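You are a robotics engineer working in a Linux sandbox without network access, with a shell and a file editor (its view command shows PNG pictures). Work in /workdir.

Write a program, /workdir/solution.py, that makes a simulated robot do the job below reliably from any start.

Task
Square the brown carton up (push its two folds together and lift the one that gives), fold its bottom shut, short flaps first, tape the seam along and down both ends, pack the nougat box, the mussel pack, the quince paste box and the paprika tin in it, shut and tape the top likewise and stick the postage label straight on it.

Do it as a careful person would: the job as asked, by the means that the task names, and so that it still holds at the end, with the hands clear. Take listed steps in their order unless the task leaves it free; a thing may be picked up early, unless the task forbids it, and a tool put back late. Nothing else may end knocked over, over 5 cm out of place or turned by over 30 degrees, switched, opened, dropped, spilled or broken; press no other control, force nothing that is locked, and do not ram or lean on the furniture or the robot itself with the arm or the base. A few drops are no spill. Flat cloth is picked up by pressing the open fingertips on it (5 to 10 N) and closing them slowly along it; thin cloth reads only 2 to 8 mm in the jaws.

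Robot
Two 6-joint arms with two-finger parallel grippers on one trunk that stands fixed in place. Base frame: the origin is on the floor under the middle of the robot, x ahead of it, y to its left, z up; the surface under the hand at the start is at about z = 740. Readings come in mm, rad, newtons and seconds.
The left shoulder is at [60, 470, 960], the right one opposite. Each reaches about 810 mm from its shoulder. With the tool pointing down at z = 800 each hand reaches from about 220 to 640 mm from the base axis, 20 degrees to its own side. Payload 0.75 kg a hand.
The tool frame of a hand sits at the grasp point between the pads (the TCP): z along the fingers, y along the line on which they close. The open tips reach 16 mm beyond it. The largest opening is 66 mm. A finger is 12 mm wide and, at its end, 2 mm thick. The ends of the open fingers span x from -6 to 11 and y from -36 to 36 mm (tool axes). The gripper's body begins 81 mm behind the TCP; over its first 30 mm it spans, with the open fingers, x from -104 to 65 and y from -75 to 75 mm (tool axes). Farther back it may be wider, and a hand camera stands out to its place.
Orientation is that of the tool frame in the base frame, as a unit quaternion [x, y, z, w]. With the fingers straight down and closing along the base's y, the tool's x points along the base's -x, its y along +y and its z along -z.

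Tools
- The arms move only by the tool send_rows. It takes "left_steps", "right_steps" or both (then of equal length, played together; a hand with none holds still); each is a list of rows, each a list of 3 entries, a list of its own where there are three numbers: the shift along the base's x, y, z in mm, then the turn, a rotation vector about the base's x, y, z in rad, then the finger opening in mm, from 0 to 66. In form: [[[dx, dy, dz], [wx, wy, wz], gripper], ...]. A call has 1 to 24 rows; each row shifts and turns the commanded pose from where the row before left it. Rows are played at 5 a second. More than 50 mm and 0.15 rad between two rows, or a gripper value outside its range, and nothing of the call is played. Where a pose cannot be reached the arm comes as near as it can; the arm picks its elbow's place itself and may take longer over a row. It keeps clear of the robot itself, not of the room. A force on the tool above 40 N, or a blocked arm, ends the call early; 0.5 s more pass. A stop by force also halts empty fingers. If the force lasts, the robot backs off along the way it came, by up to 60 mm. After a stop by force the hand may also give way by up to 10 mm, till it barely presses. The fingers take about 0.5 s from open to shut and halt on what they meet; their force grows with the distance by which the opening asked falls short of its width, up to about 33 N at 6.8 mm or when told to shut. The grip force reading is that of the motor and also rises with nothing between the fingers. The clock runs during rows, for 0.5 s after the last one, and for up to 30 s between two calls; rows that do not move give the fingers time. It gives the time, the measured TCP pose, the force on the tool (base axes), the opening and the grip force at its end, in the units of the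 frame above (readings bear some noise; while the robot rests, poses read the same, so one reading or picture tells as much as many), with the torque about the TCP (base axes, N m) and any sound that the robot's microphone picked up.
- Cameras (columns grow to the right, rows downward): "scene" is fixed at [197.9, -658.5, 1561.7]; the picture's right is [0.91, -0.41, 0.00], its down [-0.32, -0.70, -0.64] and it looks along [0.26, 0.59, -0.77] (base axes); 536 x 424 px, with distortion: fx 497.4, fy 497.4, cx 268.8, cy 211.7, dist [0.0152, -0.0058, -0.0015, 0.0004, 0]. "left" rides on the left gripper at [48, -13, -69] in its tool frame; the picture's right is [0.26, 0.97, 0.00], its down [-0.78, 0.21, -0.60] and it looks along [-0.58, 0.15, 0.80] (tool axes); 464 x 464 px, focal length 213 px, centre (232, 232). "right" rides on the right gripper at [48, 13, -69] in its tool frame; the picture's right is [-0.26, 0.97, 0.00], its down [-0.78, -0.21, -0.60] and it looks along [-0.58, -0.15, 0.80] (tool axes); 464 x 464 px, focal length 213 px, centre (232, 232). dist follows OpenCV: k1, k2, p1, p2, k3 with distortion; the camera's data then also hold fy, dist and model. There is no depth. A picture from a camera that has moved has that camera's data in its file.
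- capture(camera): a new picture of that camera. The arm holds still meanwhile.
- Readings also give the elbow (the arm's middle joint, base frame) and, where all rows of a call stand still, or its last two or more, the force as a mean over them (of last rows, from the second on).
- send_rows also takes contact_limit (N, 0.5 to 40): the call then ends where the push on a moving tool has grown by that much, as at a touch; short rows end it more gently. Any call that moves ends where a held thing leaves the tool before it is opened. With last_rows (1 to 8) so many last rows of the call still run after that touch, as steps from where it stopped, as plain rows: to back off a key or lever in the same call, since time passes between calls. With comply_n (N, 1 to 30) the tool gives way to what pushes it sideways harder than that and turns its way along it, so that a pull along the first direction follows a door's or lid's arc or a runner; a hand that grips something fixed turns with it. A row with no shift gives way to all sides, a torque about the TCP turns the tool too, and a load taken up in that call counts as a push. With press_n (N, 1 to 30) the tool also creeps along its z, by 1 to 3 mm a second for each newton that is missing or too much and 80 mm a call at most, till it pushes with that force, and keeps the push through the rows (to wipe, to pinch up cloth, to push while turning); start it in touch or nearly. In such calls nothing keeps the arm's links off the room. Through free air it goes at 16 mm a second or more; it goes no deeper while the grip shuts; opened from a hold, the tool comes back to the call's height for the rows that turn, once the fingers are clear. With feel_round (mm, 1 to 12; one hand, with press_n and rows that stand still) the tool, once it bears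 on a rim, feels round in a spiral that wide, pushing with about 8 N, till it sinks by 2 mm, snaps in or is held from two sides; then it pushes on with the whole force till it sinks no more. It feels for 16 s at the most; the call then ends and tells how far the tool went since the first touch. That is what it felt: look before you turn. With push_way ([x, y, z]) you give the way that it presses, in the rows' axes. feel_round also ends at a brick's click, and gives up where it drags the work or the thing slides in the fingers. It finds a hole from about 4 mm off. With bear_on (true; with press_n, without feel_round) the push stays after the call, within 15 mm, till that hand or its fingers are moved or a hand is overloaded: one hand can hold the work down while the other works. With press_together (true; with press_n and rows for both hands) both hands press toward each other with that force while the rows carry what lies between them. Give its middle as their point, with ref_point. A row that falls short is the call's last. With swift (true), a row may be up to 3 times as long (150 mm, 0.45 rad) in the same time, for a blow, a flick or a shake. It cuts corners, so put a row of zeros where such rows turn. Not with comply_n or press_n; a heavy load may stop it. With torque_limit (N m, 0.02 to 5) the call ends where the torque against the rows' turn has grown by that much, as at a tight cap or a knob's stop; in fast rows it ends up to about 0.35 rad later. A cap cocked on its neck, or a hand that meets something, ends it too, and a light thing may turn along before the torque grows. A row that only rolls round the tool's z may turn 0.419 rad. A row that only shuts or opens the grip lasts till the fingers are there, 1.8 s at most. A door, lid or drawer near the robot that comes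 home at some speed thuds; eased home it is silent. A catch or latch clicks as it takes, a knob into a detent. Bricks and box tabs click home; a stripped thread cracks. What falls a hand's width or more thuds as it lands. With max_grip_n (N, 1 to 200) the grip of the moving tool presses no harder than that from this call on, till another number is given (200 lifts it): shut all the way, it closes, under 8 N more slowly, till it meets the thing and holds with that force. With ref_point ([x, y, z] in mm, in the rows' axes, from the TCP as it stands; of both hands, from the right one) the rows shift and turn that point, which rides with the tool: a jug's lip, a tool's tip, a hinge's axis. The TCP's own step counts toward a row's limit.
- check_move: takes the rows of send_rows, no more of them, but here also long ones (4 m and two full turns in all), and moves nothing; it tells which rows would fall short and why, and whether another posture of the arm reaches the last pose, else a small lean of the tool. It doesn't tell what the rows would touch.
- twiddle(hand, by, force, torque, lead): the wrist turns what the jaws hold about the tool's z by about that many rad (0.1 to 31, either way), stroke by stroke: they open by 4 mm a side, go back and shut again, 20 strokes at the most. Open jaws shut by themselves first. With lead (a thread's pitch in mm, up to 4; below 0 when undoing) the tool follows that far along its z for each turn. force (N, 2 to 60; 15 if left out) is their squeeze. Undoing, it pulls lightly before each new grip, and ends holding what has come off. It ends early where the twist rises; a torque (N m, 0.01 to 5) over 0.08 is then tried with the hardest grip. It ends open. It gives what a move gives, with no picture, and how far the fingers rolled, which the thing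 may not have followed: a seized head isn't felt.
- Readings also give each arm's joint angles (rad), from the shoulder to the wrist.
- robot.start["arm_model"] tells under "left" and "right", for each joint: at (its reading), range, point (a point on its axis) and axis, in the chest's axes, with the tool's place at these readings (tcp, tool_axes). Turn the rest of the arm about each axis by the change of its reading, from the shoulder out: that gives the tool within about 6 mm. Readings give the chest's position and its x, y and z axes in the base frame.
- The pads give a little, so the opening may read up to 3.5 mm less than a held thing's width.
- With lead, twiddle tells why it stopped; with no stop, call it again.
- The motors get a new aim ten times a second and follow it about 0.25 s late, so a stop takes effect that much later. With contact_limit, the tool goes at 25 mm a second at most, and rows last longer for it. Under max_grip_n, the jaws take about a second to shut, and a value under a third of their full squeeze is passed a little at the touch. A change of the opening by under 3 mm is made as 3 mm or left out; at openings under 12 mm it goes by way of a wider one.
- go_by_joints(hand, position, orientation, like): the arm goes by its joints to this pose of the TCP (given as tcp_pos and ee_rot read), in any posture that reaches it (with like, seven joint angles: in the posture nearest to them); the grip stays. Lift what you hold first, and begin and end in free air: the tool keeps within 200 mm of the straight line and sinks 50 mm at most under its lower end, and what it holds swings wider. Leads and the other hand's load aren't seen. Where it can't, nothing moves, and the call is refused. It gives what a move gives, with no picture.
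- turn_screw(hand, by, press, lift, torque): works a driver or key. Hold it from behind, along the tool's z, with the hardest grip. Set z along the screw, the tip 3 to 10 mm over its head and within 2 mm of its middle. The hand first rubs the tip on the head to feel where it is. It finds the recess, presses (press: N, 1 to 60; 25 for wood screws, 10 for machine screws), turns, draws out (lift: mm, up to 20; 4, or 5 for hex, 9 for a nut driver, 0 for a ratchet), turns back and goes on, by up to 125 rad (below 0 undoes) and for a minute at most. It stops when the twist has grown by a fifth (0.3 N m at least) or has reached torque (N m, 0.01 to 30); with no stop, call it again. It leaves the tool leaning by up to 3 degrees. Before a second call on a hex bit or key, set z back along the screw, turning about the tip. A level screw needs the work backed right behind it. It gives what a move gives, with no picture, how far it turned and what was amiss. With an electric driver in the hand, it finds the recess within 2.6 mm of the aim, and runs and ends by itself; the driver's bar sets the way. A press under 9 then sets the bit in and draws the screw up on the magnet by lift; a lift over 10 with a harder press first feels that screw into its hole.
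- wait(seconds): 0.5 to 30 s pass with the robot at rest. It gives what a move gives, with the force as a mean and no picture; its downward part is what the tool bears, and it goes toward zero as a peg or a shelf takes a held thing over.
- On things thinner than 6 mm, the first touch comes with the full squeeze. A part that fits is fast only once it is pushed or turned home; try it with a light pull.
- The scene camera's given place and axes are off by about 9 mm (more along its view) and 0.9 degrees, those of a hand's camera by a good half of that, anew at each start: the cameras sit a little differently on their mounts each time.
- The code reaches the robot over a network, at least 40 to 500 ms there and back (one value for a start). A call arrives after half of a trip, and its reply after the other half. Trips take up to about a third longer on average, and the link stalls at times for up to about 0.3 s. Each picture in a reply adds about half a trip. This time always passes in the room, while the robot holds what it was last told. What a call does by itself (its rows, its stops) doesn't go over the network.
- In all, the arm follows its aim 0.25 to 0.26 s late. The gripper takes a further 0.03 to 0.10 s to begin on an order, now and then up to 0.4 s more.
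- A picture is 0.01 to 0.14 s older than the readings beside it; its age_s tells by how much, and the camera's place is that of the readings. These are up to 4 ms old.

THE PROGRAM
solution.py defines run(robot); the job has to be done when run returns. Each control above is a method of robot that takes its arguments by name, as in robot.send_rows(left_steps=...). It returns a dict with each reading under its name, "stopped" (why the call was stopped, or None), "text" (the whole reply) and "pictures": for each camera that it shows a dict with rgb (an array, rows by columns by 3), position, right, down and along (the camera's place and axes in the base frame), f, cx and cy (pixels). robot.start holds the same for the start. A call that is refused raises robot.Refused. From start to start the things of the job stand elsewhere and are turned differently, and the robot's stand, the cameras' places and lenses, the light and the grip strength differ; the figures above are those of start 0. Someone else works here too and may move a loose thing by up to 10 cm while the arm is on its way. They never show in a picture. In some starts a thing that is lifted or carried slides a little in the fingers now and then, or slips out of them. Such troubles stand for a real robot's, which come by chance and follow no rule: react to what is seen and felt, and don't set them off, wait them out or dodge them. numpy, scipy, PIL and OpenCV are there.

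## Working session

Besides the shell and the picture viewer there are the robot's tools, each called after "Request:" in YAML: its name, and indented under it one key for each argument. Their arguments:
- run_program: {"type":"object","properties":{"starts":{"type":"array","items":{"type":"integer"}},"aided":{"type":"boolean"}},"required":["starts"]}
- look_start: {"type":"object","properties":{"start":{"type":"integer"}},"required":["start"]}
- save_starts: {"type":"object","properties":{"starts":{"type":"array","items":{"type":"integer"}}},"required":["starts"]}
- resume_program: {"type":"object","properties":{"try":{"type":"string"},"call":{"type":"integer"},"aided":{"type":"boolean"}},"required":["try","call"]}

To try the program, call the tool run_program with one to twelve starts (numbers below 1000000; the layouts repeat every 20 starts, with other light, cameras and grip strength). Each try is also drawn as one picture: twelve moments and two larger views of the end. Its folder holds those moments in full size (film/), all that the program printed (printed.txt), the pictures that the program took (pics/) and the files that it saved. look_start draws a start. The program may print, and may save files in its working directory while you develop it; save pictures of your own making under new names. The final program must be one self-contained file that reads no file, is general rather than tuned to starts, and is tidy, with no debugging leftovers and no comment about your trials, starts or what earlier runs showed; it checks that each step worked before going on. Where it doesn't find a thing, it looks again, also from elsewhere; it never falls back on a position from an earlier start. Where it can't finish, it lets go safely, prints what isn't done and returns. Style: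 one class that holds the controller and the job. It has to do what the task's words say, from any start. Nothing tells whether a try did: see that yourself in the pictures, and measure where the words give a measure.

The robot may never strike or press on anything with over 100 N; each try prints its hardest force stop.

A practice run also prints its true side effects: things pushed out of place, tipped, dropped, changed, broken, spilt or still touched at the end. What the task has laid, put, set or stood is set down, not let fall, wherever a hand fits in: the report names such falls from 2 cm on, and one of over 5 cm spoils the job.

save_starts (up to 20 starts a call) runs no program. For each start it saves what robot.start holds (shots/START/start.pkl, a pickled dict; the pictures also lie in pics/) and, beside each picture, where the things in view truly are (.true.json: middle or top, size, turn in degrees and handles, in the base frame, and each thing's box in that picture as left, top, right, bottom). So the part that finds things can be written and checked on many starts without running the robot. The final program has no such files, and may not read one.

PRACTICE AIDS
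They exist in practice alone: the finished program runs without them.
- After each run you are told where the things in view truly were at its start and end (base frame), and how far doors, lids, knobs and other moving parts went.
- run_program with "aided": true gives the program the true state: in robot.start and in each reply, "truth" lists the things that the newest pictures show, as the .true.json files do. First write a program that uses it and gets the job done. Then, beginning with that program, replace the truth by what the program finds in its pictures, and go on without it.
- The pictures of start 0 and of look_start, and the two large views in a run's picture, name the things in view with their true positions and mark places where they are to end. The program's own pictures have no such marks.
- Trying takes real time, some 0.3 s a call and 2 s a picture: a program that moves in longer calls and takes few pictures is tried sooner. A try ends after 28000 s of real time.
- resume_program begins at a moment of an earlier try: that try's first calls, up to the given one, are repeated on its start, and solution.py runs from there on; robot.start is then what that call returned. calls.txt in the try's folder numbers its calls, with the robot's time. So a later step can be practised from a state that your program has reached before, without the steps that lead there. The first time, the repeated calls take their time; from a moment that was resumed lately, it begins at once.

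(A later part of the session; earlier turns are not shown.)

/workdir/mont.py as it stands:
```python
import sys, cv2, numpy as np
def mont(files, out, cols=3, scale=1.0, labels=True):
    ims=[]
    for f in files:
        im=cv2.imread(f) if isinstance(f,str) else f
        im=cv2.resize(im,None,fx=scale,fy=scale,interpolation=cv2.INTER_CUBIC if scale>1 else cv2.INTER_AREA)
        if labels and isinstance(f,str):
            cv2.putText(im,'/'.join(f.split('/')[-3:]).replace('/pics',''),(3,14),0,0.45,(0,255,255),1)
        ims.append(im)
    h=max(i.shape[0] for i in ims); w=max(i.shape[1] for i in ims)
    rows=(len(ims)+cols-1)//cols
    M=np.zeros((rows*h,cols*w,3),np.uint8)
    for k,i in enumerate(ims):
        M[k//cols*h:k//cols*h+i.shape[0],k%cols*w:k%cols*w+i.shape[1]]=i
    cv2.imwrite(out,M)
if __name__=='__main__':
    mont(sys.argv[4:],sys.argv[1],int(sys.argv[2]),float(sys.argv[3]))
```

Request:
run_program:
  starts: [260,261,263,264,265,266,267,270,271,276]

```text
start 260: the program ran to its end; ended at 2134 s after 938 calls; force stops 0; side effects: none; picture: runs/148_start260/film.png
truly, at the start (base frame, mm): nougat box middle [327.0, 102.0, 759.0], turned -87.0 degrees; brown carton inside top [463.0, -183.0, 816.0], turned -124.0 degrees; mussel pack middle [412.0, 118.0, 762.0], turned -92.0 degrees; quince paste box middle [514.0, -6.0, 766.0], turned -93.0 degrees; paprika tin middle [394.0, -7.0, 781.0], turned -83.0 degrees; postage label middle [527.0, 120.0, 823.0], turned -89.0 degrees; brown carton back wall middle [416.0, -326.0, 751.0], turned to 178.0 degrees (shut 90.0, open 0.0); brown carton back bottom flap middle [346.0, -278.0, 751.0], turned to 0.0 degrees (shut 90.0, open 0.0); brown carton front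 bottom flap middle [428.0, -158.0, 742.0], turned to 0.0 degrees (shut 90.0, open 0.0); brown carton left wall middle [517.0, -179.0, 748.0], turned to 2.0 degrees (shut 90.0, open 0.0); brown carton left bottom flap middle [450.0, -134.0, 748.0], turned to 0.0 degrees (shut 90.0, open 0.0); brown carton back top flap middle [486.0, -374.0, 751.0], turned to 0.0 degrees (shut 90.0, open 0.0); brown carton front top flap middle [568.0, -254.0, 742.0], turned to 0.0 degrees (shut 90.0, open 0.0); brown carton left top flap middle [584.0, -225.0, 748.0], turned to 0.0 degrees (shut 90.0, open 0.0); parcel board middle [453.0, 69.0, 744.0], turned -89.0 degrees; label feeder middle [553.0, 120.0, 785.0], turned -89.0 degrees
truly, at the end (base frame, mm): brown carton middle [365.0, -250.0, 790.0], turned 153.0 degrees; postage label middle [414.0, -154.0, 840.0], turned -118.0 degrees; red tape gun middle [453.0, -579.0, 777.0], turned 1.0 degrees; tape gun board middle [450.0, -588.0, 744.0], turned -87.0 degrees; brown carton front top flap middle [381.0, -217.0, 838.0], turned to 90.3 degrees (shut 90.0, open 0.0); brown carton left top flap middle [459.0, -215.0, 834.0], turned to 90.0 degrees (shut 90.0, open 0.0); brown carton right top flap middle [334.0, -151.0, 834.0], turned to 90.0 degrees (shut 90.0, open 0.0); brown carton left wall middle [492.0, -231.0, 790.0], turned to 88.6 degrees (shut 90.0, open 0.0); brown carton back top flap middle [412.0, -149.0, 838.0], turned to 90.3 degrees (shut 90.0, open 0.0)
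truly, parts that move: brown carton back wall turns from 90 (shut) to 0 (open) degrees: 178 at the start, 45 to 178 on the way, 91.4 at the end; brown carton back bottom flap turns from 90 (shut) to 0 (open) degrees: 0 at the start, -9.2 to 90.4 on the way, 90 at the end; brown carton front bottom flap turns from 90 (shut) to 0 (open) degrees: 0 at the start, -1.9 to 90.4 on the way, 90 at the end; brown carton left wall turns from 90 (shut) to 0 (open) degrees: 2 at the start, 2 to 135 on the way, 88.6 at the end; brown carton left bottom flap turns from 90 (shut) to 0 (open) degrees: 0 at the start, 0 to 153 on the way, 89.7 at the end; brown carton back top flap turns from 90 (shut) to 0 (open) degrees: 0 at the start, -84.6 to 90.5 on the way, 90.3 at the end; brown carton front top flap turns from 90 (shut) to 0 (open) degrees: 0 at the start, -92.6 to 90.5 on the way, 90.3 at the end; brown carton left top flap turns from 90 (shut) to 0 (open) degrees: 0 at the start, -2.2 to 142.5 on the way, 90 at the end
seal: the tape does not reach down both ends
seal: the tape does not reach down both ends

start 261: the program ran to its end; ended at 1517 s after 756 calls; force stops 0; side effects: none; picture: runs/148_start261/film.png
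truly, at the start (base frame, mm): brown carton middle [490.0, -156.0, 742.0], turned -72.0 degrees; nougat box middle [343.0, 158.0, 759.0], turned -87.0 degrees; brown carton inside top [450.0, -168.0, 816.0], turned -72.0 degrees; mussel pack middle [428.0, 174.0, 762.0], turned -92.0 degrees; quince paste box middle [530.0, 51.0, 766.0], turned -93.0 degrees; paprika tin middle [410.0, 49.0, 781.0], turned -83.0 degrees; postage label middle [543.0, 176.0, 823.0], turned -89.0 degrees; brown carton left bottom flap middle [403.0, -149.0, 748.0], turned to 0.0 degrees (shut 90.0, open 0.0); brown carton front bottom flap middle [409.0, -181.0, 742.0], turned to 0.0 degrees (shut 90.0, open 0.0); brown carton left wall middle [480.0, -125.0, 748.0], turned to 2.0 degrees (shut 90.0, open 0.0); brown carton back bottom flap middle [452.0, -319.0, 751.0], turned to 0.0 degrees (shut 90.0, open 0.0); brown carton back wall middle [534.0, -294.0, 751.0], turned to 178.0 degrees (shut 90.0, open 0.0); brown carton left top flap middle [557.0, -100.0, 748.0], turned to 0.0 degrees (shut 90.0, open 0.0); brown carton front top flap middle [571.0, -130.0, 742.0], turned to 0.0 degrees (shut 90.0, open 0.0)
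truly, at the end (base frame, mm): brown carton middle [354.0, -223.0, 790.0], turned 158.0 degrees; postage label middle [393.0, -121.0, 840.0], turned -112.0 degrees; red tape gun middle [470.0, -548.0, 777.0], turned 7.0 degrees; tape gun board middle [468.0, -556.0, 744.0], turned -82.0 degrees; brown carton front top flap middle [367.0, -189.0, 838.0], turned to 90.2 degrees (shut 90.0, open 0.0); brown carton left top flap middle [443.0, -180.0, 834.0], turned to 89.9 degrees (shut 90.0, open 0.0); brown carton right top flap middle [314.0, -126.0, 834.0], turned to 89.9 degrees (shut 90.0, open 0.0)
truly, parts that move: brown carton left bottom flap turns from 90 (shut) to 0 (open) degrees: 0 at the start, 0 to 152 on the way, 89.7 at the end; brown carton front bottom flap turns from 90 (shut) to 0 (open) degrees: 0 at the start, -0.5 to 90.4 on the way, 90 at the end; brown carton left wall turns from 90 (shut) to 0 (open) degrees: 2 at the start, 2 to 135 on the way, 87.3 at the end; brown carton back bottom flap turns from 90 (shut) to 0 (open) degrees: 0 at the start, -1.5 to 90 on the way, 90 at the end; brown carton back wall turns from 90 (shut) to 0 (open) degrees: 178 at the start, 45 to 178 on the way, 92.7 at the end; brown carton left top flap turns from 90 (shut) to 0 (open) degrees: 0 at the start, -0.1 to 142.5 on the way, 89.9 at the end; brown carton front top flap turns from 90 (shut) to 0 (open) degrees: 0 at the start, -94.1 to 90.4 on the way, 90.2 at the end; brown carton back top flap turns from 90 (shut) to 0 (open) degrees: -0 at the start, -85.2 to 90.1 on the way, 90.1 at the end

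start 263: the program ran to its end; ended at 1410 s after 771 calls; force stops 0; side effects: none; picture: runs/148_start263/film.png
truly, at the start (base frame, mm): nougat box middle [382.0, 156.0, 759.0], turned -87.0 degrees; brown carton inside top [433.0, -130.0, 816.0], turned -100.0 degrees; mussel pack middle [467.0, 173.0, 762.0], turned -92.0 degrees; quince paste box middle [569.0, 50.0, 766.0], turned -93.0 degrees; paprika tin middle [449.0, 47.0, 781.0], turned -83.0 degrees; postage label middle [582.0, 175.0, 823.0], turned -89.0 degrees; brown carton back bottom flap middle [364.0, -265.0, 751.0], turned to 0.0 degrees (shut 90.0, open 0.0); brown carton back wall middle [448.0, -281.0, 751.0], turned to 178.0 degrees (shut 90.0, open 0.0); brown carton front bottom flap middle [391.0, -123.0, 742.0], turned to 0.0 degrees (shut 90.0, open 0.0); brown carton left bottom flap middle [400.0, -91.0, 748.0], turned to 0.0 degrees (shut 90.0, open 0.0); brown carton back top flap middle [532.0, -296.0, 751.0], turned to 0.0 degrees (shut 90.0, open 0.0); brown carton left wall middle [480.0, -106.0, 748.0], turned to 2.0 degrees (shut 90.0, open 0.0); brown carton front top flap middle [558.0, -154.0, 742.0], turned to 0.0 degrees (shut 90.0, open 0.0); parcel board middle [508.0, 123.0, 744.0], turned -89.0 degrees; brown carton left top flap middle [560.0, -121.0, 748.0], turned to 0.0 degrees (shut 90.0, open 0.0); label feeder middle [608.0, 176.0, 785.0], turned -89.0 degrees
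truly, at the end (base frame, mm): brown carton middle [404.0, -196.0, 790.0], turned 166.0 degrees; postage label middle [433.0, -89.0, 840.0], turned -104.0 degrees; red tape gun middle [503.0, -537.0, 777.0], turned -5.0 degrees; tape gun board middle [500.0, -549.0, 744.0], turned -94.0 degrees; brown carton front top flap middle [413.0, -160.0, 838.0], turned to 90.3 degrees (shut 90.0, open 0.0)
truly, parts that move: brown carton back bottom flap turns from 90 (shut) to 0 (open) degrees: 0 at the start, -10.4 to 90.4 on the way, 90 at the end; brown carton back wall turns from 90 (shut) to 0 (open) degrees: 178 at the start, 45 to 178 on the way, 90.9 at the end; brown carton front bottom flap turns from 90 (shut) to 0 (open) degrees: 0 at the start, -0.9 to 90.4 on the way, 90 at the end; brown carton left bottom flap turns from 90 (shut) to 0 (open) degrees: 0 at the start, 0 to 153.3 on the way, 89.7 at the end; brown carton back top flap turns from 90 (shut) to 0 (open) degrees: 0 at the start, -84.1 to 90.2 on the way, 90.2 at the end; brown carton left wall turns from 90 (shut) to 0 (open) degrees: 2 at the start, 2 to 135 on the way, 89.1 at the end; brown carton front top flap turns from 90 (shut) to 0 (open) degrees: 0 at the start, -93.8 to 90.5 on the way, 90.3 at the end; brown carton left top flap turns from 90 (shut) to 0 (open) degrees: 0 at the start, -1.4 to 142.4 on the way, 90 at the end

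start 264: the program ran to its end; ended at 872 s after 444 calls; force stops 0; side effects: none; picture: runs/148_start264/film.png
truly, at the start (base frame, mm): brown carton middle [343.0, -103.0, 742.0], turned -78.0 degrees; nougat box middle [286.0, 214.0, 759.0], turned -87.0 degrees; brown carton inside top [302.0, -112.0, 816.0], turned -78.0 degrees; mussel pack middle [370.0, 230.0, 762.0], turned -92.0 degrees; quince paste box middle [472.0, 106.0, 766.0], turned -93.0 degrees; paprika tin middle [352.0, 105.0, 781.0], turned -83.0 degrees; postage label middle [485.0, 231.0, 823.0], turned -89.0 degrees; brown carton left wall middle [336.0, -71.0, 748.0], turned to 2.0 degrees (shut 90.0, open 0.0); brown carton left top flap middle [416.0, -54.0, 748.0], turned to 0.0 degrees (shut 90.0, open 0.0); brown carton left bottom flap middle [257.0, -89.0, 748.0], turned to 0.0 degrees (shut 90.0, open 0.0); brown carton front top flap middle [426.0, -85.0, 742.0], turned to 0.0 degrees (shut 90.0, open 0.0); brown carton front bottom flap middle [260.0, -121.0, 742.0], turned to 0.0 degrees (shut 90.0, open 0.0); brown carton back wall middle [374.0, -245.0, 751.0], turned to 178.0 degrees (shut 90.0, open 0.0); brown carton back top flap middle [457.0, -227.0, 751.0], turned to 0.0 degrees (shut 90.0, open 0.0); brown carton back bottom flap middle [291.0, -263.0, 751.0], turned to 0.0 degrees (shut 90.0, open 0.0); parcel board middle [411.0, 180.0, 744.0], turned -89.0 degrees
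truly, at the end (base frame, mm): brown carton middle [360.0, -337.0, 790.0], turned 175.0 degrees; nougat box middle [304.0, -255.0, 758.0], turned -94.0 degrees; brown carton inside top [367.0, -263.0, 748.0], turned 175.0 degrees; mussel pack middle [379.0, 162.0, 795.0], turned -116.0 degrees; quince paste box middle [472.0, 106.0, 766.0], turned -93.0 degrees; paprika tin middle [351.0, 104.0, 781.0], turned -84.0 degrees; postage label middle [485.0, 231.0, 823.0], turned -89.0 degrees; brown carton front top flap middle [358.0, -366.0, 862.0], turned to -50.5 degrees (shut 90.0, open 0.0); brown carton right top flap middle [257.0, -254.0, 871.0], turned to 0.4 degrees (shut 90.0, open 0.0); red tape gun middle [424.0, -476.0, 777.0], turned 1.0 degrees; tape gun board middle [419.0, -492.0, 744.0], turned -89.0 degrees; brown carton left top flap middle [471.0, -272.0, 871.0], turned to -1.2 degrees (shut 90.0, open 0.0); brown carton right wall middle [257.0, -254.0, 790.0], turned to 87.4 degrees (shut 90.0, open 0.0); brown carton front bottom flap middle [363.0, -300.0, 742.0], turned to 90.3 degrees (shut 90.0, open 0.0); brown carton right bottom flap middle [294.0, -256.0, 746.0], turned to 89.9 degrees (shut 90.0, open 0.0); brown carton left wall middle [470.0, -272.0, 790.0], turned to 87.4 degrees (shut 90.0, open 0.0)
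truly, parts that move: brown carton left wall turns from 90 (shut) to 0 (open) degrees: 2 at the start, 2 to 135 on the way, 87.4 at the end; brown carton left top flap turns from 90 (shut) to 0 (open) degrees: 0 at the start, -1.4 to 0 on the way, -1.2 at the end; brown carton left bottom flap turns from 90 (shut) to 0 (open) degrees: 0 at the start, 0 to 155.8 on the way, 89.9 at the end; brown carton front top flap turns from 90 (shut) to 0 (open) degrees: 0 at the start, -92.9 to 1.5 on the way, -50.5 at the end; brown carton front bottom flap turns from 90 (shut) to 0 (open) degrees: 0 at the start, 0 to 90.5 on the way, 90.3 at the end; brown carton back wall turns from 90 (shut) to 0 (open) degrees: 178 at the start, 45 to 178 on the way, 92.6 at the end; brown carton back top flap turns from 90 (shut) to 0 (open) degrees: 0 at the start, -82.4 to 1.9 on the way, -45.2 at the end; brown carton back bottom flap turns from 90 (shut) to 0 (open) degrees: 0 at the start, -10.1 to 90.3 on the way, 90 at the end
pack_next: stopped in row 7 (left hand): the held thing left the tool; the commanded pose is now the measured one
Stopped, as the mussel pack is not to be found. Not done: packing it, shutting and taping its top, sticking the label on.

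start 265: the program ran to its end; ended at 1624 s after 861 calls; force stops 0; side effects: none; picture: runs/148_start265/film.png
truly, at the start (base frame, mm): brown carton middle [358.0, -229.0, 742.0], turned -94.0 degrees; nougat box middle [448.0, 209.0, 759.0], turned 174.0 degrees; brown carton inside top [316.0, -226.0, 816.0], turned -94.0 degrees; mussel pack middle [452.0, 122.0, 762.0], turned 169.0 degrees; quince paste box middle [315.0, 40.0, 766.0], turned 168.0 degrees; paprika tin middle [331.0, 159.0, 781.0], turned 178.0 degrees; postage label middle [437.0, 8.0, 823.0], turned 172.0 degrees; label feeder middle [433.0, -17.0, 785.0], turned 172.0 degrees; parcel board middle [397.0, 89.0, 744.0], turned 172.0 degrees; brown carton left wall middle [360.0, -196.0, 748.0], turned to 2.0 degrees (shut 90.0, open 0.0); brown carton left bottom flap middle [279.0, -191.0, 748.0], turned to 0.0 degrees (shut 90.0, open 0.0); brown carton left top flap middle [441.0, -202.0, 748.0], turned to 0.0 degrees (shut 90.0, open 0.0); brown carton front bottom flap middle [273.0, -223.0, 742.0], turned to 0.0 degrees (shut 90.0, open 0.0); brown carton back wall middle [348.0, -374.0, 751.0], turned to 178.0 degrees (shut 90.0, open 0.0); brown carton back bottom flap middle [263.0, -368.0, 751.0], turned to 0.0 degrees (shut 90.0, open 0.0); brown carton front top flap middle [443.0, -235.0, 742.0], turned to 0.0 degrees (shut 90.0, open 0.0)
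truly, at the end (base frame, mm): brown carton middle [360.0, -255.0, 790.0], turned 175.0 degrees; postage label middle [369.0, -150.0, 840.0], turned 87.0 degrees; red tape gun middle [415.0, -578.0, 777.0], turned -3.0 degrees; tape gun board middle [412.0, -587.0, 744.0], turned -91.0 degrees; brown carton front top flap middle [364.0, -218.0, 838.0], turned to 90.3 degrees (shut 90.0, open 0.0); brown carton right top flap middle [296.0, -174.0, 834.0], turned to 90.0 degrees (shut 90.0, open 0.0); brown carton left top flap middle [435.0, -188.0, 834.0], turned to 90.0 degrees (shut 90.0, open 0.0); brown carton right wall middle [259.0, -171.0, 790.0], turned to 88.6 degrees (shut 90.0, open 0.0); brown carton back top flap middle [367.0, -144.0, 838.0], turned to 90.3 degrees (shut 90.0, open 0.0)
truly, parts that move: brown carton left wall turns from 90 (shut) to 0 (open) degrees: 2 at the start, 2 to 135 on the way, 88.6 at the end; brown carton left bottom flap turns from 90 (shut) to 0 (open) degrees: 0 at the start, 0 to 151.3 on the way, 89.7 at the end; brown carton left top flap turns from 90 (shut) to 0 (open) degrees: 0 at the start, -0.5 to 142.4 on the way, 90 at the end; brown carton front bottom flap turns from 90 (shut) to 0 (open) degrees: 0 at the start, -2.9 to 90.4 on the way, 90 at the end; brown carton back wall turns from 90 (shut) to 0 (open) degrees: 178 at the start, 45 to 178 on the way, 91.4 at the end; brown carton back bottom flap turns from 90 (shut) to 0 (open) degrees: 0 at the start, -6.7 to 90 on the way, 90 at the end; brown carton front top flap turns from 90 (shut) to 0 (open) degrees: 0 at the start, -92.5 to 90.4 on the way, 90.3 at the end; brown carton back top flap turns from 90 (shut) to 0 (open) degrees: 0 at the start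, -81.4 to 90.3 on the way, 90.3 at the end
stand_up: the right hand fell short
stand_up: the right hand fell short

start 266: the program ran to its end; ended at 1597 s after 751 calls; force stops 0; side effects: none; picture: runs/148_start266/film.png
truly, at the start (base frame, mm): brown carton middle [431.0, -128.0, 742.0], turned -90.0 degrees; nougat box middle [572.0, 200.0, 759.0], turned 87.0 degrees; brown carton inside top [388.0, -128.0, 816.0], turned -90.0 degrees; mussel pack middle [486.0, 193.0, 762.0], turned 82.0 degrees; quince paste box middle [398.0, 326.0, 766.0], turned 81.0 degrees; paprika tin middle [518.0, 315.0, 781.0], turned 91.0 degrees; postage label middle [372.0, 203.0, 823.0], turned 85.0 degrees; label feeder middle [346.0, 206.0, 785.0], turned 85.0 degrees; parcel board middle [451.0, 246.0, 744.0], turned 85.0 degrees; brown carton left bottom flap middle [349.0, -95.0, 748.0], turned to 0.0 degrees (shut 90.0, open 0.0); brown carton front bottom flap middle [345.0, -128.0, 742.0], turned to 0.0 degrees (shut 90.0, open 0.0); brown carton left wall middle [431.0, -95.0, 748.0], turned to 2.0 degrees (shut 90.0, open 0.0); brown carton back bottom flap middle [345.0, -273.0, 751.0], turned to 0.0 degrees (shut 90.0, open 0.0); brown carton left top flap middle [512.0, -95.0, 748.0], turned to 0.0 degrees (shut 90.0, open 0.0); brown carton back wall middle [431.0, -273.0, 751.0], turned to 178.0 degrees (shut 90.0, open 0.0); brown carton front top flap middle [516.0, -128.0, 742.0], turned to 0.0 degrees (shut 90.0, open 0.0)
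truly, at the end (base frame, mm): brown carton middle [364.0, -185.0, 790.0], turned 170.0 degrees; postage label middle [382.0, -79.0, 842.0], turned 83.0 degrees; red tape gun middle [463.0, -480.0, 777.0], turned -1.0 degrees; tape gun board middle [460.0, -490.0, 744.0], turned -90.0 degrees; label feeder middle [346.0, 205.0, 785.0], turned 85.0 degrees; brown carton front top flap middle [370.0, -149.0, 840.0], turned to 87.1 degrees (shut 90.0, open 0.0); parcel board middle [451.0, 246.0, 744.0], turned 85.0 degrees
truly, parts that move: brown carton left bottom flap turns from 90 (shut) to 0 (open) degrees: 0 at the start, 0 to 150.9 on the way, 89.7 at the end; brown carton front bottom flap turns from 90 (shut) to 0 (open) degrees: 0 at the start, -0.1 to 90.4 on the way, 90 at the end; brown carton left wall turns from 90 (shut) to 0 (open) degrees: 2 at the start, 2 to 135 on the way, 89 at the end; brown carton back bottom flap turns from 90 (shut) to 0 (open) degrees: 0 at the start, -9.6 to 90.2 on the way, 90 at the end; brown carton left top flap turns from 90 (shut) to 0 (open) degrees: 0 at the start, -0.7 to 142.5 on the way, 90.4 at the end; brown carton back wall turns from 90 (shut) to 0 (open) degrees: 178 at the start, 45 to 178 on the way, 91 at the end; brown carton front top flap turns from 90 (shut) to 0 (open) degrees: 0 at the start, -94.8 to 90.6 on the way, 87.1 at the end; brown carton back top flap turns from 90 (shut) to 0 (open) degrees: 0 at the start, -85.8 to 90.4 on the way, 90.4 at the end
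pack_next: the quince paste box was missed

start 267: the program ran to its end; ended at 1423 s after 788 calls; force stops 0; side effects: none; picture: runs/148_start267/film.png
truly, at the start (base frame, mm): brown carton middle [395.0, -170.0, 742.0], turned -86.0 degrees; nougat box middle [430.0, 270.0, 759.0], turned -168.0 degrees; brown carton inside top [353.0, -173.0, 816.0], turned -86.0 degrees; mussel pack middle [460.0, 189.0, 762.0], turned -173.0 degrees; quince paste box middle [355.0, 68.0, 766.0], turned -174.0 degrees; paprika tin middle [334.0, 186.0, 781.0], turned -164.0 degrees; postage label middle [481.0, 76.0, 823.0], turned -170.0 degrees; parcel board middle [418.0, 141.0, 744.0], turned -170.0 degrees; label feeder middle [485.0, 51.0, 785.0], turned -170.0 degrees; brown carton left bottom flap middle [312.0, -143.0, 748.0], turned to 0.0 degrees (shut 90.0, open 0.0); brown carton left wall middle [393.0, -138.0, 748.0], turned to 2.0 degrees (shut 90.0, open 0.0); brown carton front bottom flap middle [310.0, -176.0, 742.0], turned to 0.0 degrees (shut 90.0, open 0.0); brown carton left top flap middle [474.0, -132.0, 748.0], turned to 0.0 degrees (shut 90.0, open 0.0); brown carton front top flap middle [480.0, -164.0, 742.0], turned to 0.0 degrees (shut 90.0, open 0.0); brown carton back bottom flap middle [320.0, -321.0, 751.0], turned to 0.0 degrees (shut 90.0, open 0.0); brown carton back wall middle [405.0, -315.0, 751.0], turned to 178.0 degrees (shut 90.0, open 0.0)
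truly, at the end (base frame, mm): brown carton middle [411.0, -212.0, 790.0], turned -161.0 degrees; postage label middle [369.0, -111.0, 840.0], turned 109.0 degrees; red tape gun middle [470.0, -557.0, 777.0], turned -1.0 degrees; tape gun board middle [468.0, -564.0, 744.0], turned -89.0 degrees; brown carton right top flap middle [319.0, -164.0, 834.0], turned to 90.0 degrees (shut 90.0, open 0.0); brown carton front top flap middle [399.0, -177.0, 838.0], turned to 90.3 degrees (shut 90.0, open 0.0); brown carton right wall middle [285.0, -176.0, 790.0], turned to 88.6 degrees (shut 90.0, open 0.0)
truly, parts that move: brown carton left bottom flap turns from 90 (shut) to 0 (open) degrees: 0 at the start, 0 to 154 on the way, 89.7 at the end; brown carton left wall turns from 90 (shut) to 0 (open) degrees: 2 at the start, 2 to 135 on the way, 88.6 at the end; brown carton front bottom flap turns from 90 (shut) to 0 (open) degrees: 0 at the start, -0.4 to 90.4 on the way, 90 at the end; brown carton left top flap turns from 90 (shut) to 0 (open) degrees: 0 at the start, -1.4 to 142.5 on the way, 90 at the end; brown carton front top flap turns from 90 (shut) to 0 (open) degrees: 0 at the start, -91.1 to 90.4 on the way, 90.3 at the end; brown carton back bottom flap turns from 90 (shut) to 0 (open) degrees: 0 at the start, -9.7 to 90.3 on the way, 90 at the end; brown carton back wall turns from 90 (shut) to 0 (open) degrees: 178 at the start, 45 to 178 on the way, 91.4 at the end; brown carton back top flap turns from 90 (shut) to 0 (open) degrees: 0 at the start, -83.6 to 90.4 on the way, 90.3 at the end

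start 270: the program ran to its end; ended at 744 s after 379 calls; force stops 0; side effects: none; picture: runs/148_start270/film.png
truly, at the start (base frame, mm): brown carton middle [330.0, -305.0, 742.0], turned -73.0 degrees; nougat box middle [332.0, -79.0, 759.0], turned -7.0 degrees; brown carton inside top [290.0, -317.0, 816.0], turned -73.0 degrees; mussel pack middle [330.0, 7.0, 762.0], turned -12.0 degrees; quince paste box middle [470.0, 86.0, 766.0], turned -13.0 degrees; paprika tin middle [451.0, -32.0, 781.0], turned -3.0 degrees; postage label middle [348.0, 121.0, 823.0], turned -9.0 degrees; parcel board middle [386.0, 39.0, 744.0], turned -9.0 degrees; label feeder middle [353.0, 147.0, 785.0], turned -9.0 degrees; brown carton left wall middle [320.0, -273.0, 748.0], turned to 2.0 degrees (shut 90.0, open 0.0); brown carton left bottom flap middle [243.0, -297.0, 748.0], turned to 0.0 degrees (shut 90.0, open 0.0); brown carton front bottom flap middle [249.0, -330.0, 742.0], turned to 0.0 degrees (shut 90.0, open 0.0); brown carton left top flap middle [398.0, -249.0, 748.0], turned to 0.0 degrees (shut 90.0, open 0.0); brown carton front top flap middle [411.0, -279.0, 742.0], turned to 0.0 degrees (shut 90.0, open 0.0); brown carton back wall middle [373.0, -443.0, 751.0], turned to 178.0 degrees (shut 90.0, open 0.0); brown carton back bottom flap middle [291.0, -468.0, 751.0], turned to 0.0 degrees (shut 90.0, open 0.0)
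truly, at the end (base frame, mm): brown carton middle [341.0, -396.0, 861.0], turned -39.0 degrees; nougat box middle [332.0, -79.0, 759.0], turned -7.0 degrees; brown carton inside top [388.0, -339.0, 904.0], turned -39.0 degrees; mussel pack middle [330.0, 7.0, 762.0], turned -12.0 degrees; quince paste box middle [470.0, 86.0, 766.0], turned -13.0 degrees; paprika tin middle [451.0, -32.0, 781.0], turned -3.0 degrees; postage label middle [348.0, 121.0, 823.0], turned -9.0 degrees; brown carton front bottom flap middle [342.0, -396.0, 947.0], turned to 1.2 degrees (shut 90.0, open 0.0); brown carton left bottom flap middle [333.0, -317.0, 943.0], turned to -0.7 degrees (shut 90.0, open 0.0); brown carton right bottom flap middle [496.0, -454.0, 943.0], turned to 0.3 degrees (shut 90.0, open 0.0); brown carton back bottom flap middle [487.0, -375.0, 947.0], turned to 0.6 degrees (shut 90.0, open 0.0); brown carton left wall middle [333.0, -317.0, 861.0], turned to 46.5 degrees (shut 90.0, open 0.0); brown carton right wall middle [496.0, -454.0, 861.0], turned to 46.5 degrees (shut 90.0, open 0.0); brown carton front top flap middle [342.0, -396.0, 776.0], turned to 1.2 degrees (shut 90.0, open 0.0); brown carton back wall middle [488.0, -375.0, 861.0], turned to 133.5 degrees (shut 90.0, open 0.0); red tape gun middle [383.0, -645.0, 777.0], turned 5.0 degrees
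truly, parts that move: brown carton left wall turns from 90 (shut) to 0 (open) degrees: 2 at the start, 2 to 100 on the way, 46.5 at the end; brown carton left bottom flap turns from 90 (shut) to 0 (open) degrees: 0 at the start, -0.7 to 13 on the way, -0.7 at the end; brown carton front bottom flap turns from 90 (shut) to 0 (open) degrees: 0 at the start, -9.1 to 1.3 on the way, 1.2 at the end; brown carton left top flap turns from 90 (shut) to 0 (open) degrees: 0 at the start, -9.5 to 0.1 on the way, -1.5 at the end; brown carton front top flap turns from 90 (shut) to 0 (open) degrees: 0 at the start, 0 to 1.2 on the way, 1.2 at the end; brown carton back wall turns from 90 (shut) to 0 (open) degrees: 178 at the start, 80 to 178 on the way, 133.5 at the end; brown carton back bottom flap turns from 90 (shut) to 0 (open) degrees: 0 at the start, -10 to 0.7 on the way, 0.6 at the end; brown carton back top flap turns from 90 (shut) to 0 (open) degrees: 0 at the start, 0 to 0.5 on the way, 0.4 at the end
open_up: the left tips went over the fold
open_up: the left tips went over the fold
open_up: the left tips went over the fold
stand_up: the carton is not as it should be
Stopped, as there is no room to work on the carton. Not done: squaring the carton up, shutting and taping its bottom, turning it over, packing it, shutting and taping its top, sticking the label on.

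start 271: the program ran to its end; ended at 1025 s after 481 calls; force stops 0; side effects: none; picture: runs/148_start271/film.png
truly, at the start (base frame, mm): nougat box middle [646.0, 78.0, 759.0], turned 93.0 degrees; brown carton inside top [459.0, -133.0, 816.0], turned -99.0 degrees; mussel pack middle [561.0, 63.0, 762.0], turned 88.0 degrees; quince paste box middle [460.0, 187.0, 766.0], turned 87.0 degrees; paprika tin middle [580.0, 188.0, 781.0], turned 97.0 degrees; postage label middle [446.0, 62.0, 823.0], turned 91.0 degrees; label feeder middle [420.0, 61.0, 785.0], turned 91.0 degrees; brown carton left bottom flap middle [425.0, -94.0, 748.0], turned to 0.0 degrees (shut 90.0, open 0.0); brown carton front bottom flap middle [416.0, -126.0, 742.0], turned to 0.0 degrees (shut 90.0, open 0.0); brown carton back bottom flap middle [393.0, -269.0, 751.0], turned to 0.0 degrees (shut 90.0, open 0.0); brown carton left wall middle [506.0, -108.0, 748.0], turned to 2.0 degrees (shut 90.0, open 0.0); brown carton back wall middle [477.0, -283.0, 751.0], turned to 178.0 degrees (shut 90.0, open 0.0)
truly, at the end (base frame, mm): brown carton middle [379.0, -214.0, 861.0], turned -26.0 degrees; nougat box middle [644.0, 98.0, 759.0], turned 95.0 degrees; brown carton inside top [411.0, -147.0, 904.0], turned -26.0 degrees; mussel pack middle [560.0, 79.0, 762.0], turned 90.0 degrees; quince paste box middle [454.0, 199.0, 766.0], turned 89.0 degrees; paprika tin middle [574.0, 205.0, 781.0], turned 99.0 degrees; postage label middle [445.0, 73.0, 823.0], turned 93.0 degrees; brown carton front bottom flap middle [380.0, -212.0, 946.0], turned to 3.7 degrees (shut 90.0, open 0.0); red tape gun middle [491.0, -471.0, 777.0], turned -4.0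 degrees; tape gun board middle [491.0, -483.0, 744.0], turned -94.0 degrees; brown carton front top flap middle [379.0, -213.0, 776.0], turned to 1.1 degrees (shut 90.0, open 0.0); brown carton right bottom flap middle [477.0, -177.0, 906.0], turned to 89.1 degrees (shut 90.0, open 0.0); brown carton left bottom flap middle [350.0, -120.0, 906.0], turned to 90.3 degrees (shut 90.0, open 0.0); brown carton right wall middle [510.0, -194.0, 861.0], turned to 87.4 degrees (shut 90.0, open 0.0)
truly, parts that move: brown carton left bottom flap turns from 90 (shut) to 0 (open) degrees: 0 at the start, 0 to 153.4 on the way, 90.3 at the end; brown carton front bottom flap turns from 90 (shut) to 0 (open) degrees: 0 at the start, -1.5 to 5.7 on the way, 3.7 at the end; brown carton back bottom flap turns from 90 (shut) to 0 (open) degrees: 0 at the start, -6.1 to 91 on the way, 53.6 at the end; brown carton left wall turns from 90 (shut) to 0 (open) degrees: 2 at the start, 2 to 135 on the way, 87.4 at the end; brown carton back wall turns from 90 (shut) to 0 (open) degrees: 178 at the start, 45 to 178 on the way, 92.6 at the end; brown carton left top flap turns from 90 (shut) to 0 (open) degrees: 0 at the start, -1.4 to 5 on the way, 1.4 at the end; brown carton front top flap turns from 90 (shut) to 0 (open) degrees: 0 at the start, -1.7 to 1.7 on the way, 1.1 at the end; brown carton back top flap turns from 90 (shut) to 0 (open) degrees: 0 at the start, 0 to 4.1 on the way, 3.4 at the end
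open_up: the left tips went over the fold
seal: the right hand cannot get there
seal: the long flaps did not shut
seal: the long flaps did not shut
seal: the long flaps did not shut
Stopped, as the end is not shut and taped. Not done: shutting and taping its bottom, turning it over, packing it, shutting and taping its top, sticking the label on.

start 276: the program ran to its end; ended at 1685 s after 906 calls; force stops 0; side effects: none; picture: runs/148_start276/film.png
truly, at the start (base frame, mm): brown carton middle [479.0, -261.0, 742.0], turned -100.0 degrees; nougat box middle [578.0, 4.0, 759.0], turned 89.0 degrees; brown carton inside top [438.0, -253.0, 816.0], turned -100.0 degrees; mussel pack middle [492.0, -6.0, 762.0], turned 84.0 degrees; quince paste box middle [399.0, 124.0, 766.0], turned 83.0 degrees; paprika tin middle [519.0, 118.0, 781.0], turned 93.0 degrees; postage label middle [377.0, 0.0, 823.0], turned 87.0 degrees; label feeder middle [351.0, 2.0, 785.0], turned 87.0 degrees; brown carton left bottom flap middle [405.0, -214.0, 748.0], turned to 0.0 degrees (shut 90.0, open 0.0); brown carton front bottom flap middle [396.0, -246.0, 742.0], turned to 0.0 degrees (shut 90.0, open 0.0); brown carton left wall middle [485.0, -229.0, 748.0], turned to 2.0 degrees (shut 90.0, open 0.0); brown carton back bottom flap middle [370.0, -388.0, 751.0], turned to 0.0 degrees (shut 90.0, open 0.0); brown carton back wall middle [454.0, -404.0, 751.0], turned to 178.0 degrees (shut 90.0, open 0.0); parcel board middle [455.0, 46.0, 744.0], turned 87.0 degrees; brown carton left top flap middle [565.0, -243.0, 748.0], turned to 0.0 degrees (shut 90.0, open 0.0); brown carton front top flap middle [563.0, -276.0, 742.0], turned to 0.0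 degrees (shut 90.0, open 0.0)
truly, at the end (base frame, mm): brown carton middle [356.0, -319.0, 790.0], turned 157.0 degrees; postage label middle [374.0, -280.0, 840.0], turned 66.0 degrees; brown carton front top flap middle [370.0, -285.0, 838.0], turned to 90.3 degrees (shut 90.0, open 0.0); red tape gun middle [453.0, -629.0, 777.0], turned 1.0 degrees; brown carton left top flap middle [447.0, -278.0, 834.0], turned to 90.0 degrees (shut 90.0, open 0.0); brown carton right top flap middle [320.0, -222.0, 834.0], turned to 90.0 degrees (shut 90.0, open 0.0); tape gun board middle [450.0, -637.0, 744.0], turned -84.0 degrees; brown carton back top flap middle [397.0, -215.0, 838.0], turned to 90.3 degrees (shut 90.0, open 0.0); brown carton left wall middle [482.0, -292.0, 790.0], turned to 88.6 degrees (shut 90.0, open 0.0); brown carton right wall middle [286.0, -207.0, 790.0], turned to 88.6 degrees (shut 90.0, open 0.0); brown carton back wall middle [412.0, -181.0, 790.0], turned to 91.4 degrees (shut 90.0, open 0.0)
truly, parts that move: brown carton left bottom flap turns from 90 (shut) to 0 (open) degrees: 0 at the start, 0 to 153.8 on the way, 89.7 at the end; brown carton front bottom flap turns from 90 (shut) to 0 (open) degrees: 0 at the start, -0.1 to 90.4 on the way, 90 at the end; brown carton left wall turns from 90 (shut) to 0 (open) degrees: 2 at the start, 2 to 135 on the way, 88.6 at the end; brown carton back bottom flap turns from 90 (shut) to 0 (open) degrees: 0 at the start, -1.5 to 90.1 on the way, 90 at the end; brown carton back wall turns from 90 (shut) to 0 (open) degrees: 178 at the start, 45 to 178 on the way, 91.4 at the end; brown carton left top flap turns from 90 (shut) to 0 (open) degrees: 0 at the start, -0.3 to 142.7 on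 the way, 90 at the end; brown carton front top flap turns from 90 (shut) to 0 (open) degrees: 0 at the start, -93.5 to 90.4 on the way, 90.3 at the end; brown carton back top flap turns from 90 (shut) to 0 (open) degrees: 0 at the start, -84.8 to 90.4 on the way, 90.3 at the end
```

```bash
cd /workdir
python3 mont.py v/m.png 4 0.85 $(ls runs/148_start264/pics/*.png | tail -12)
```

```text
(no output)
```

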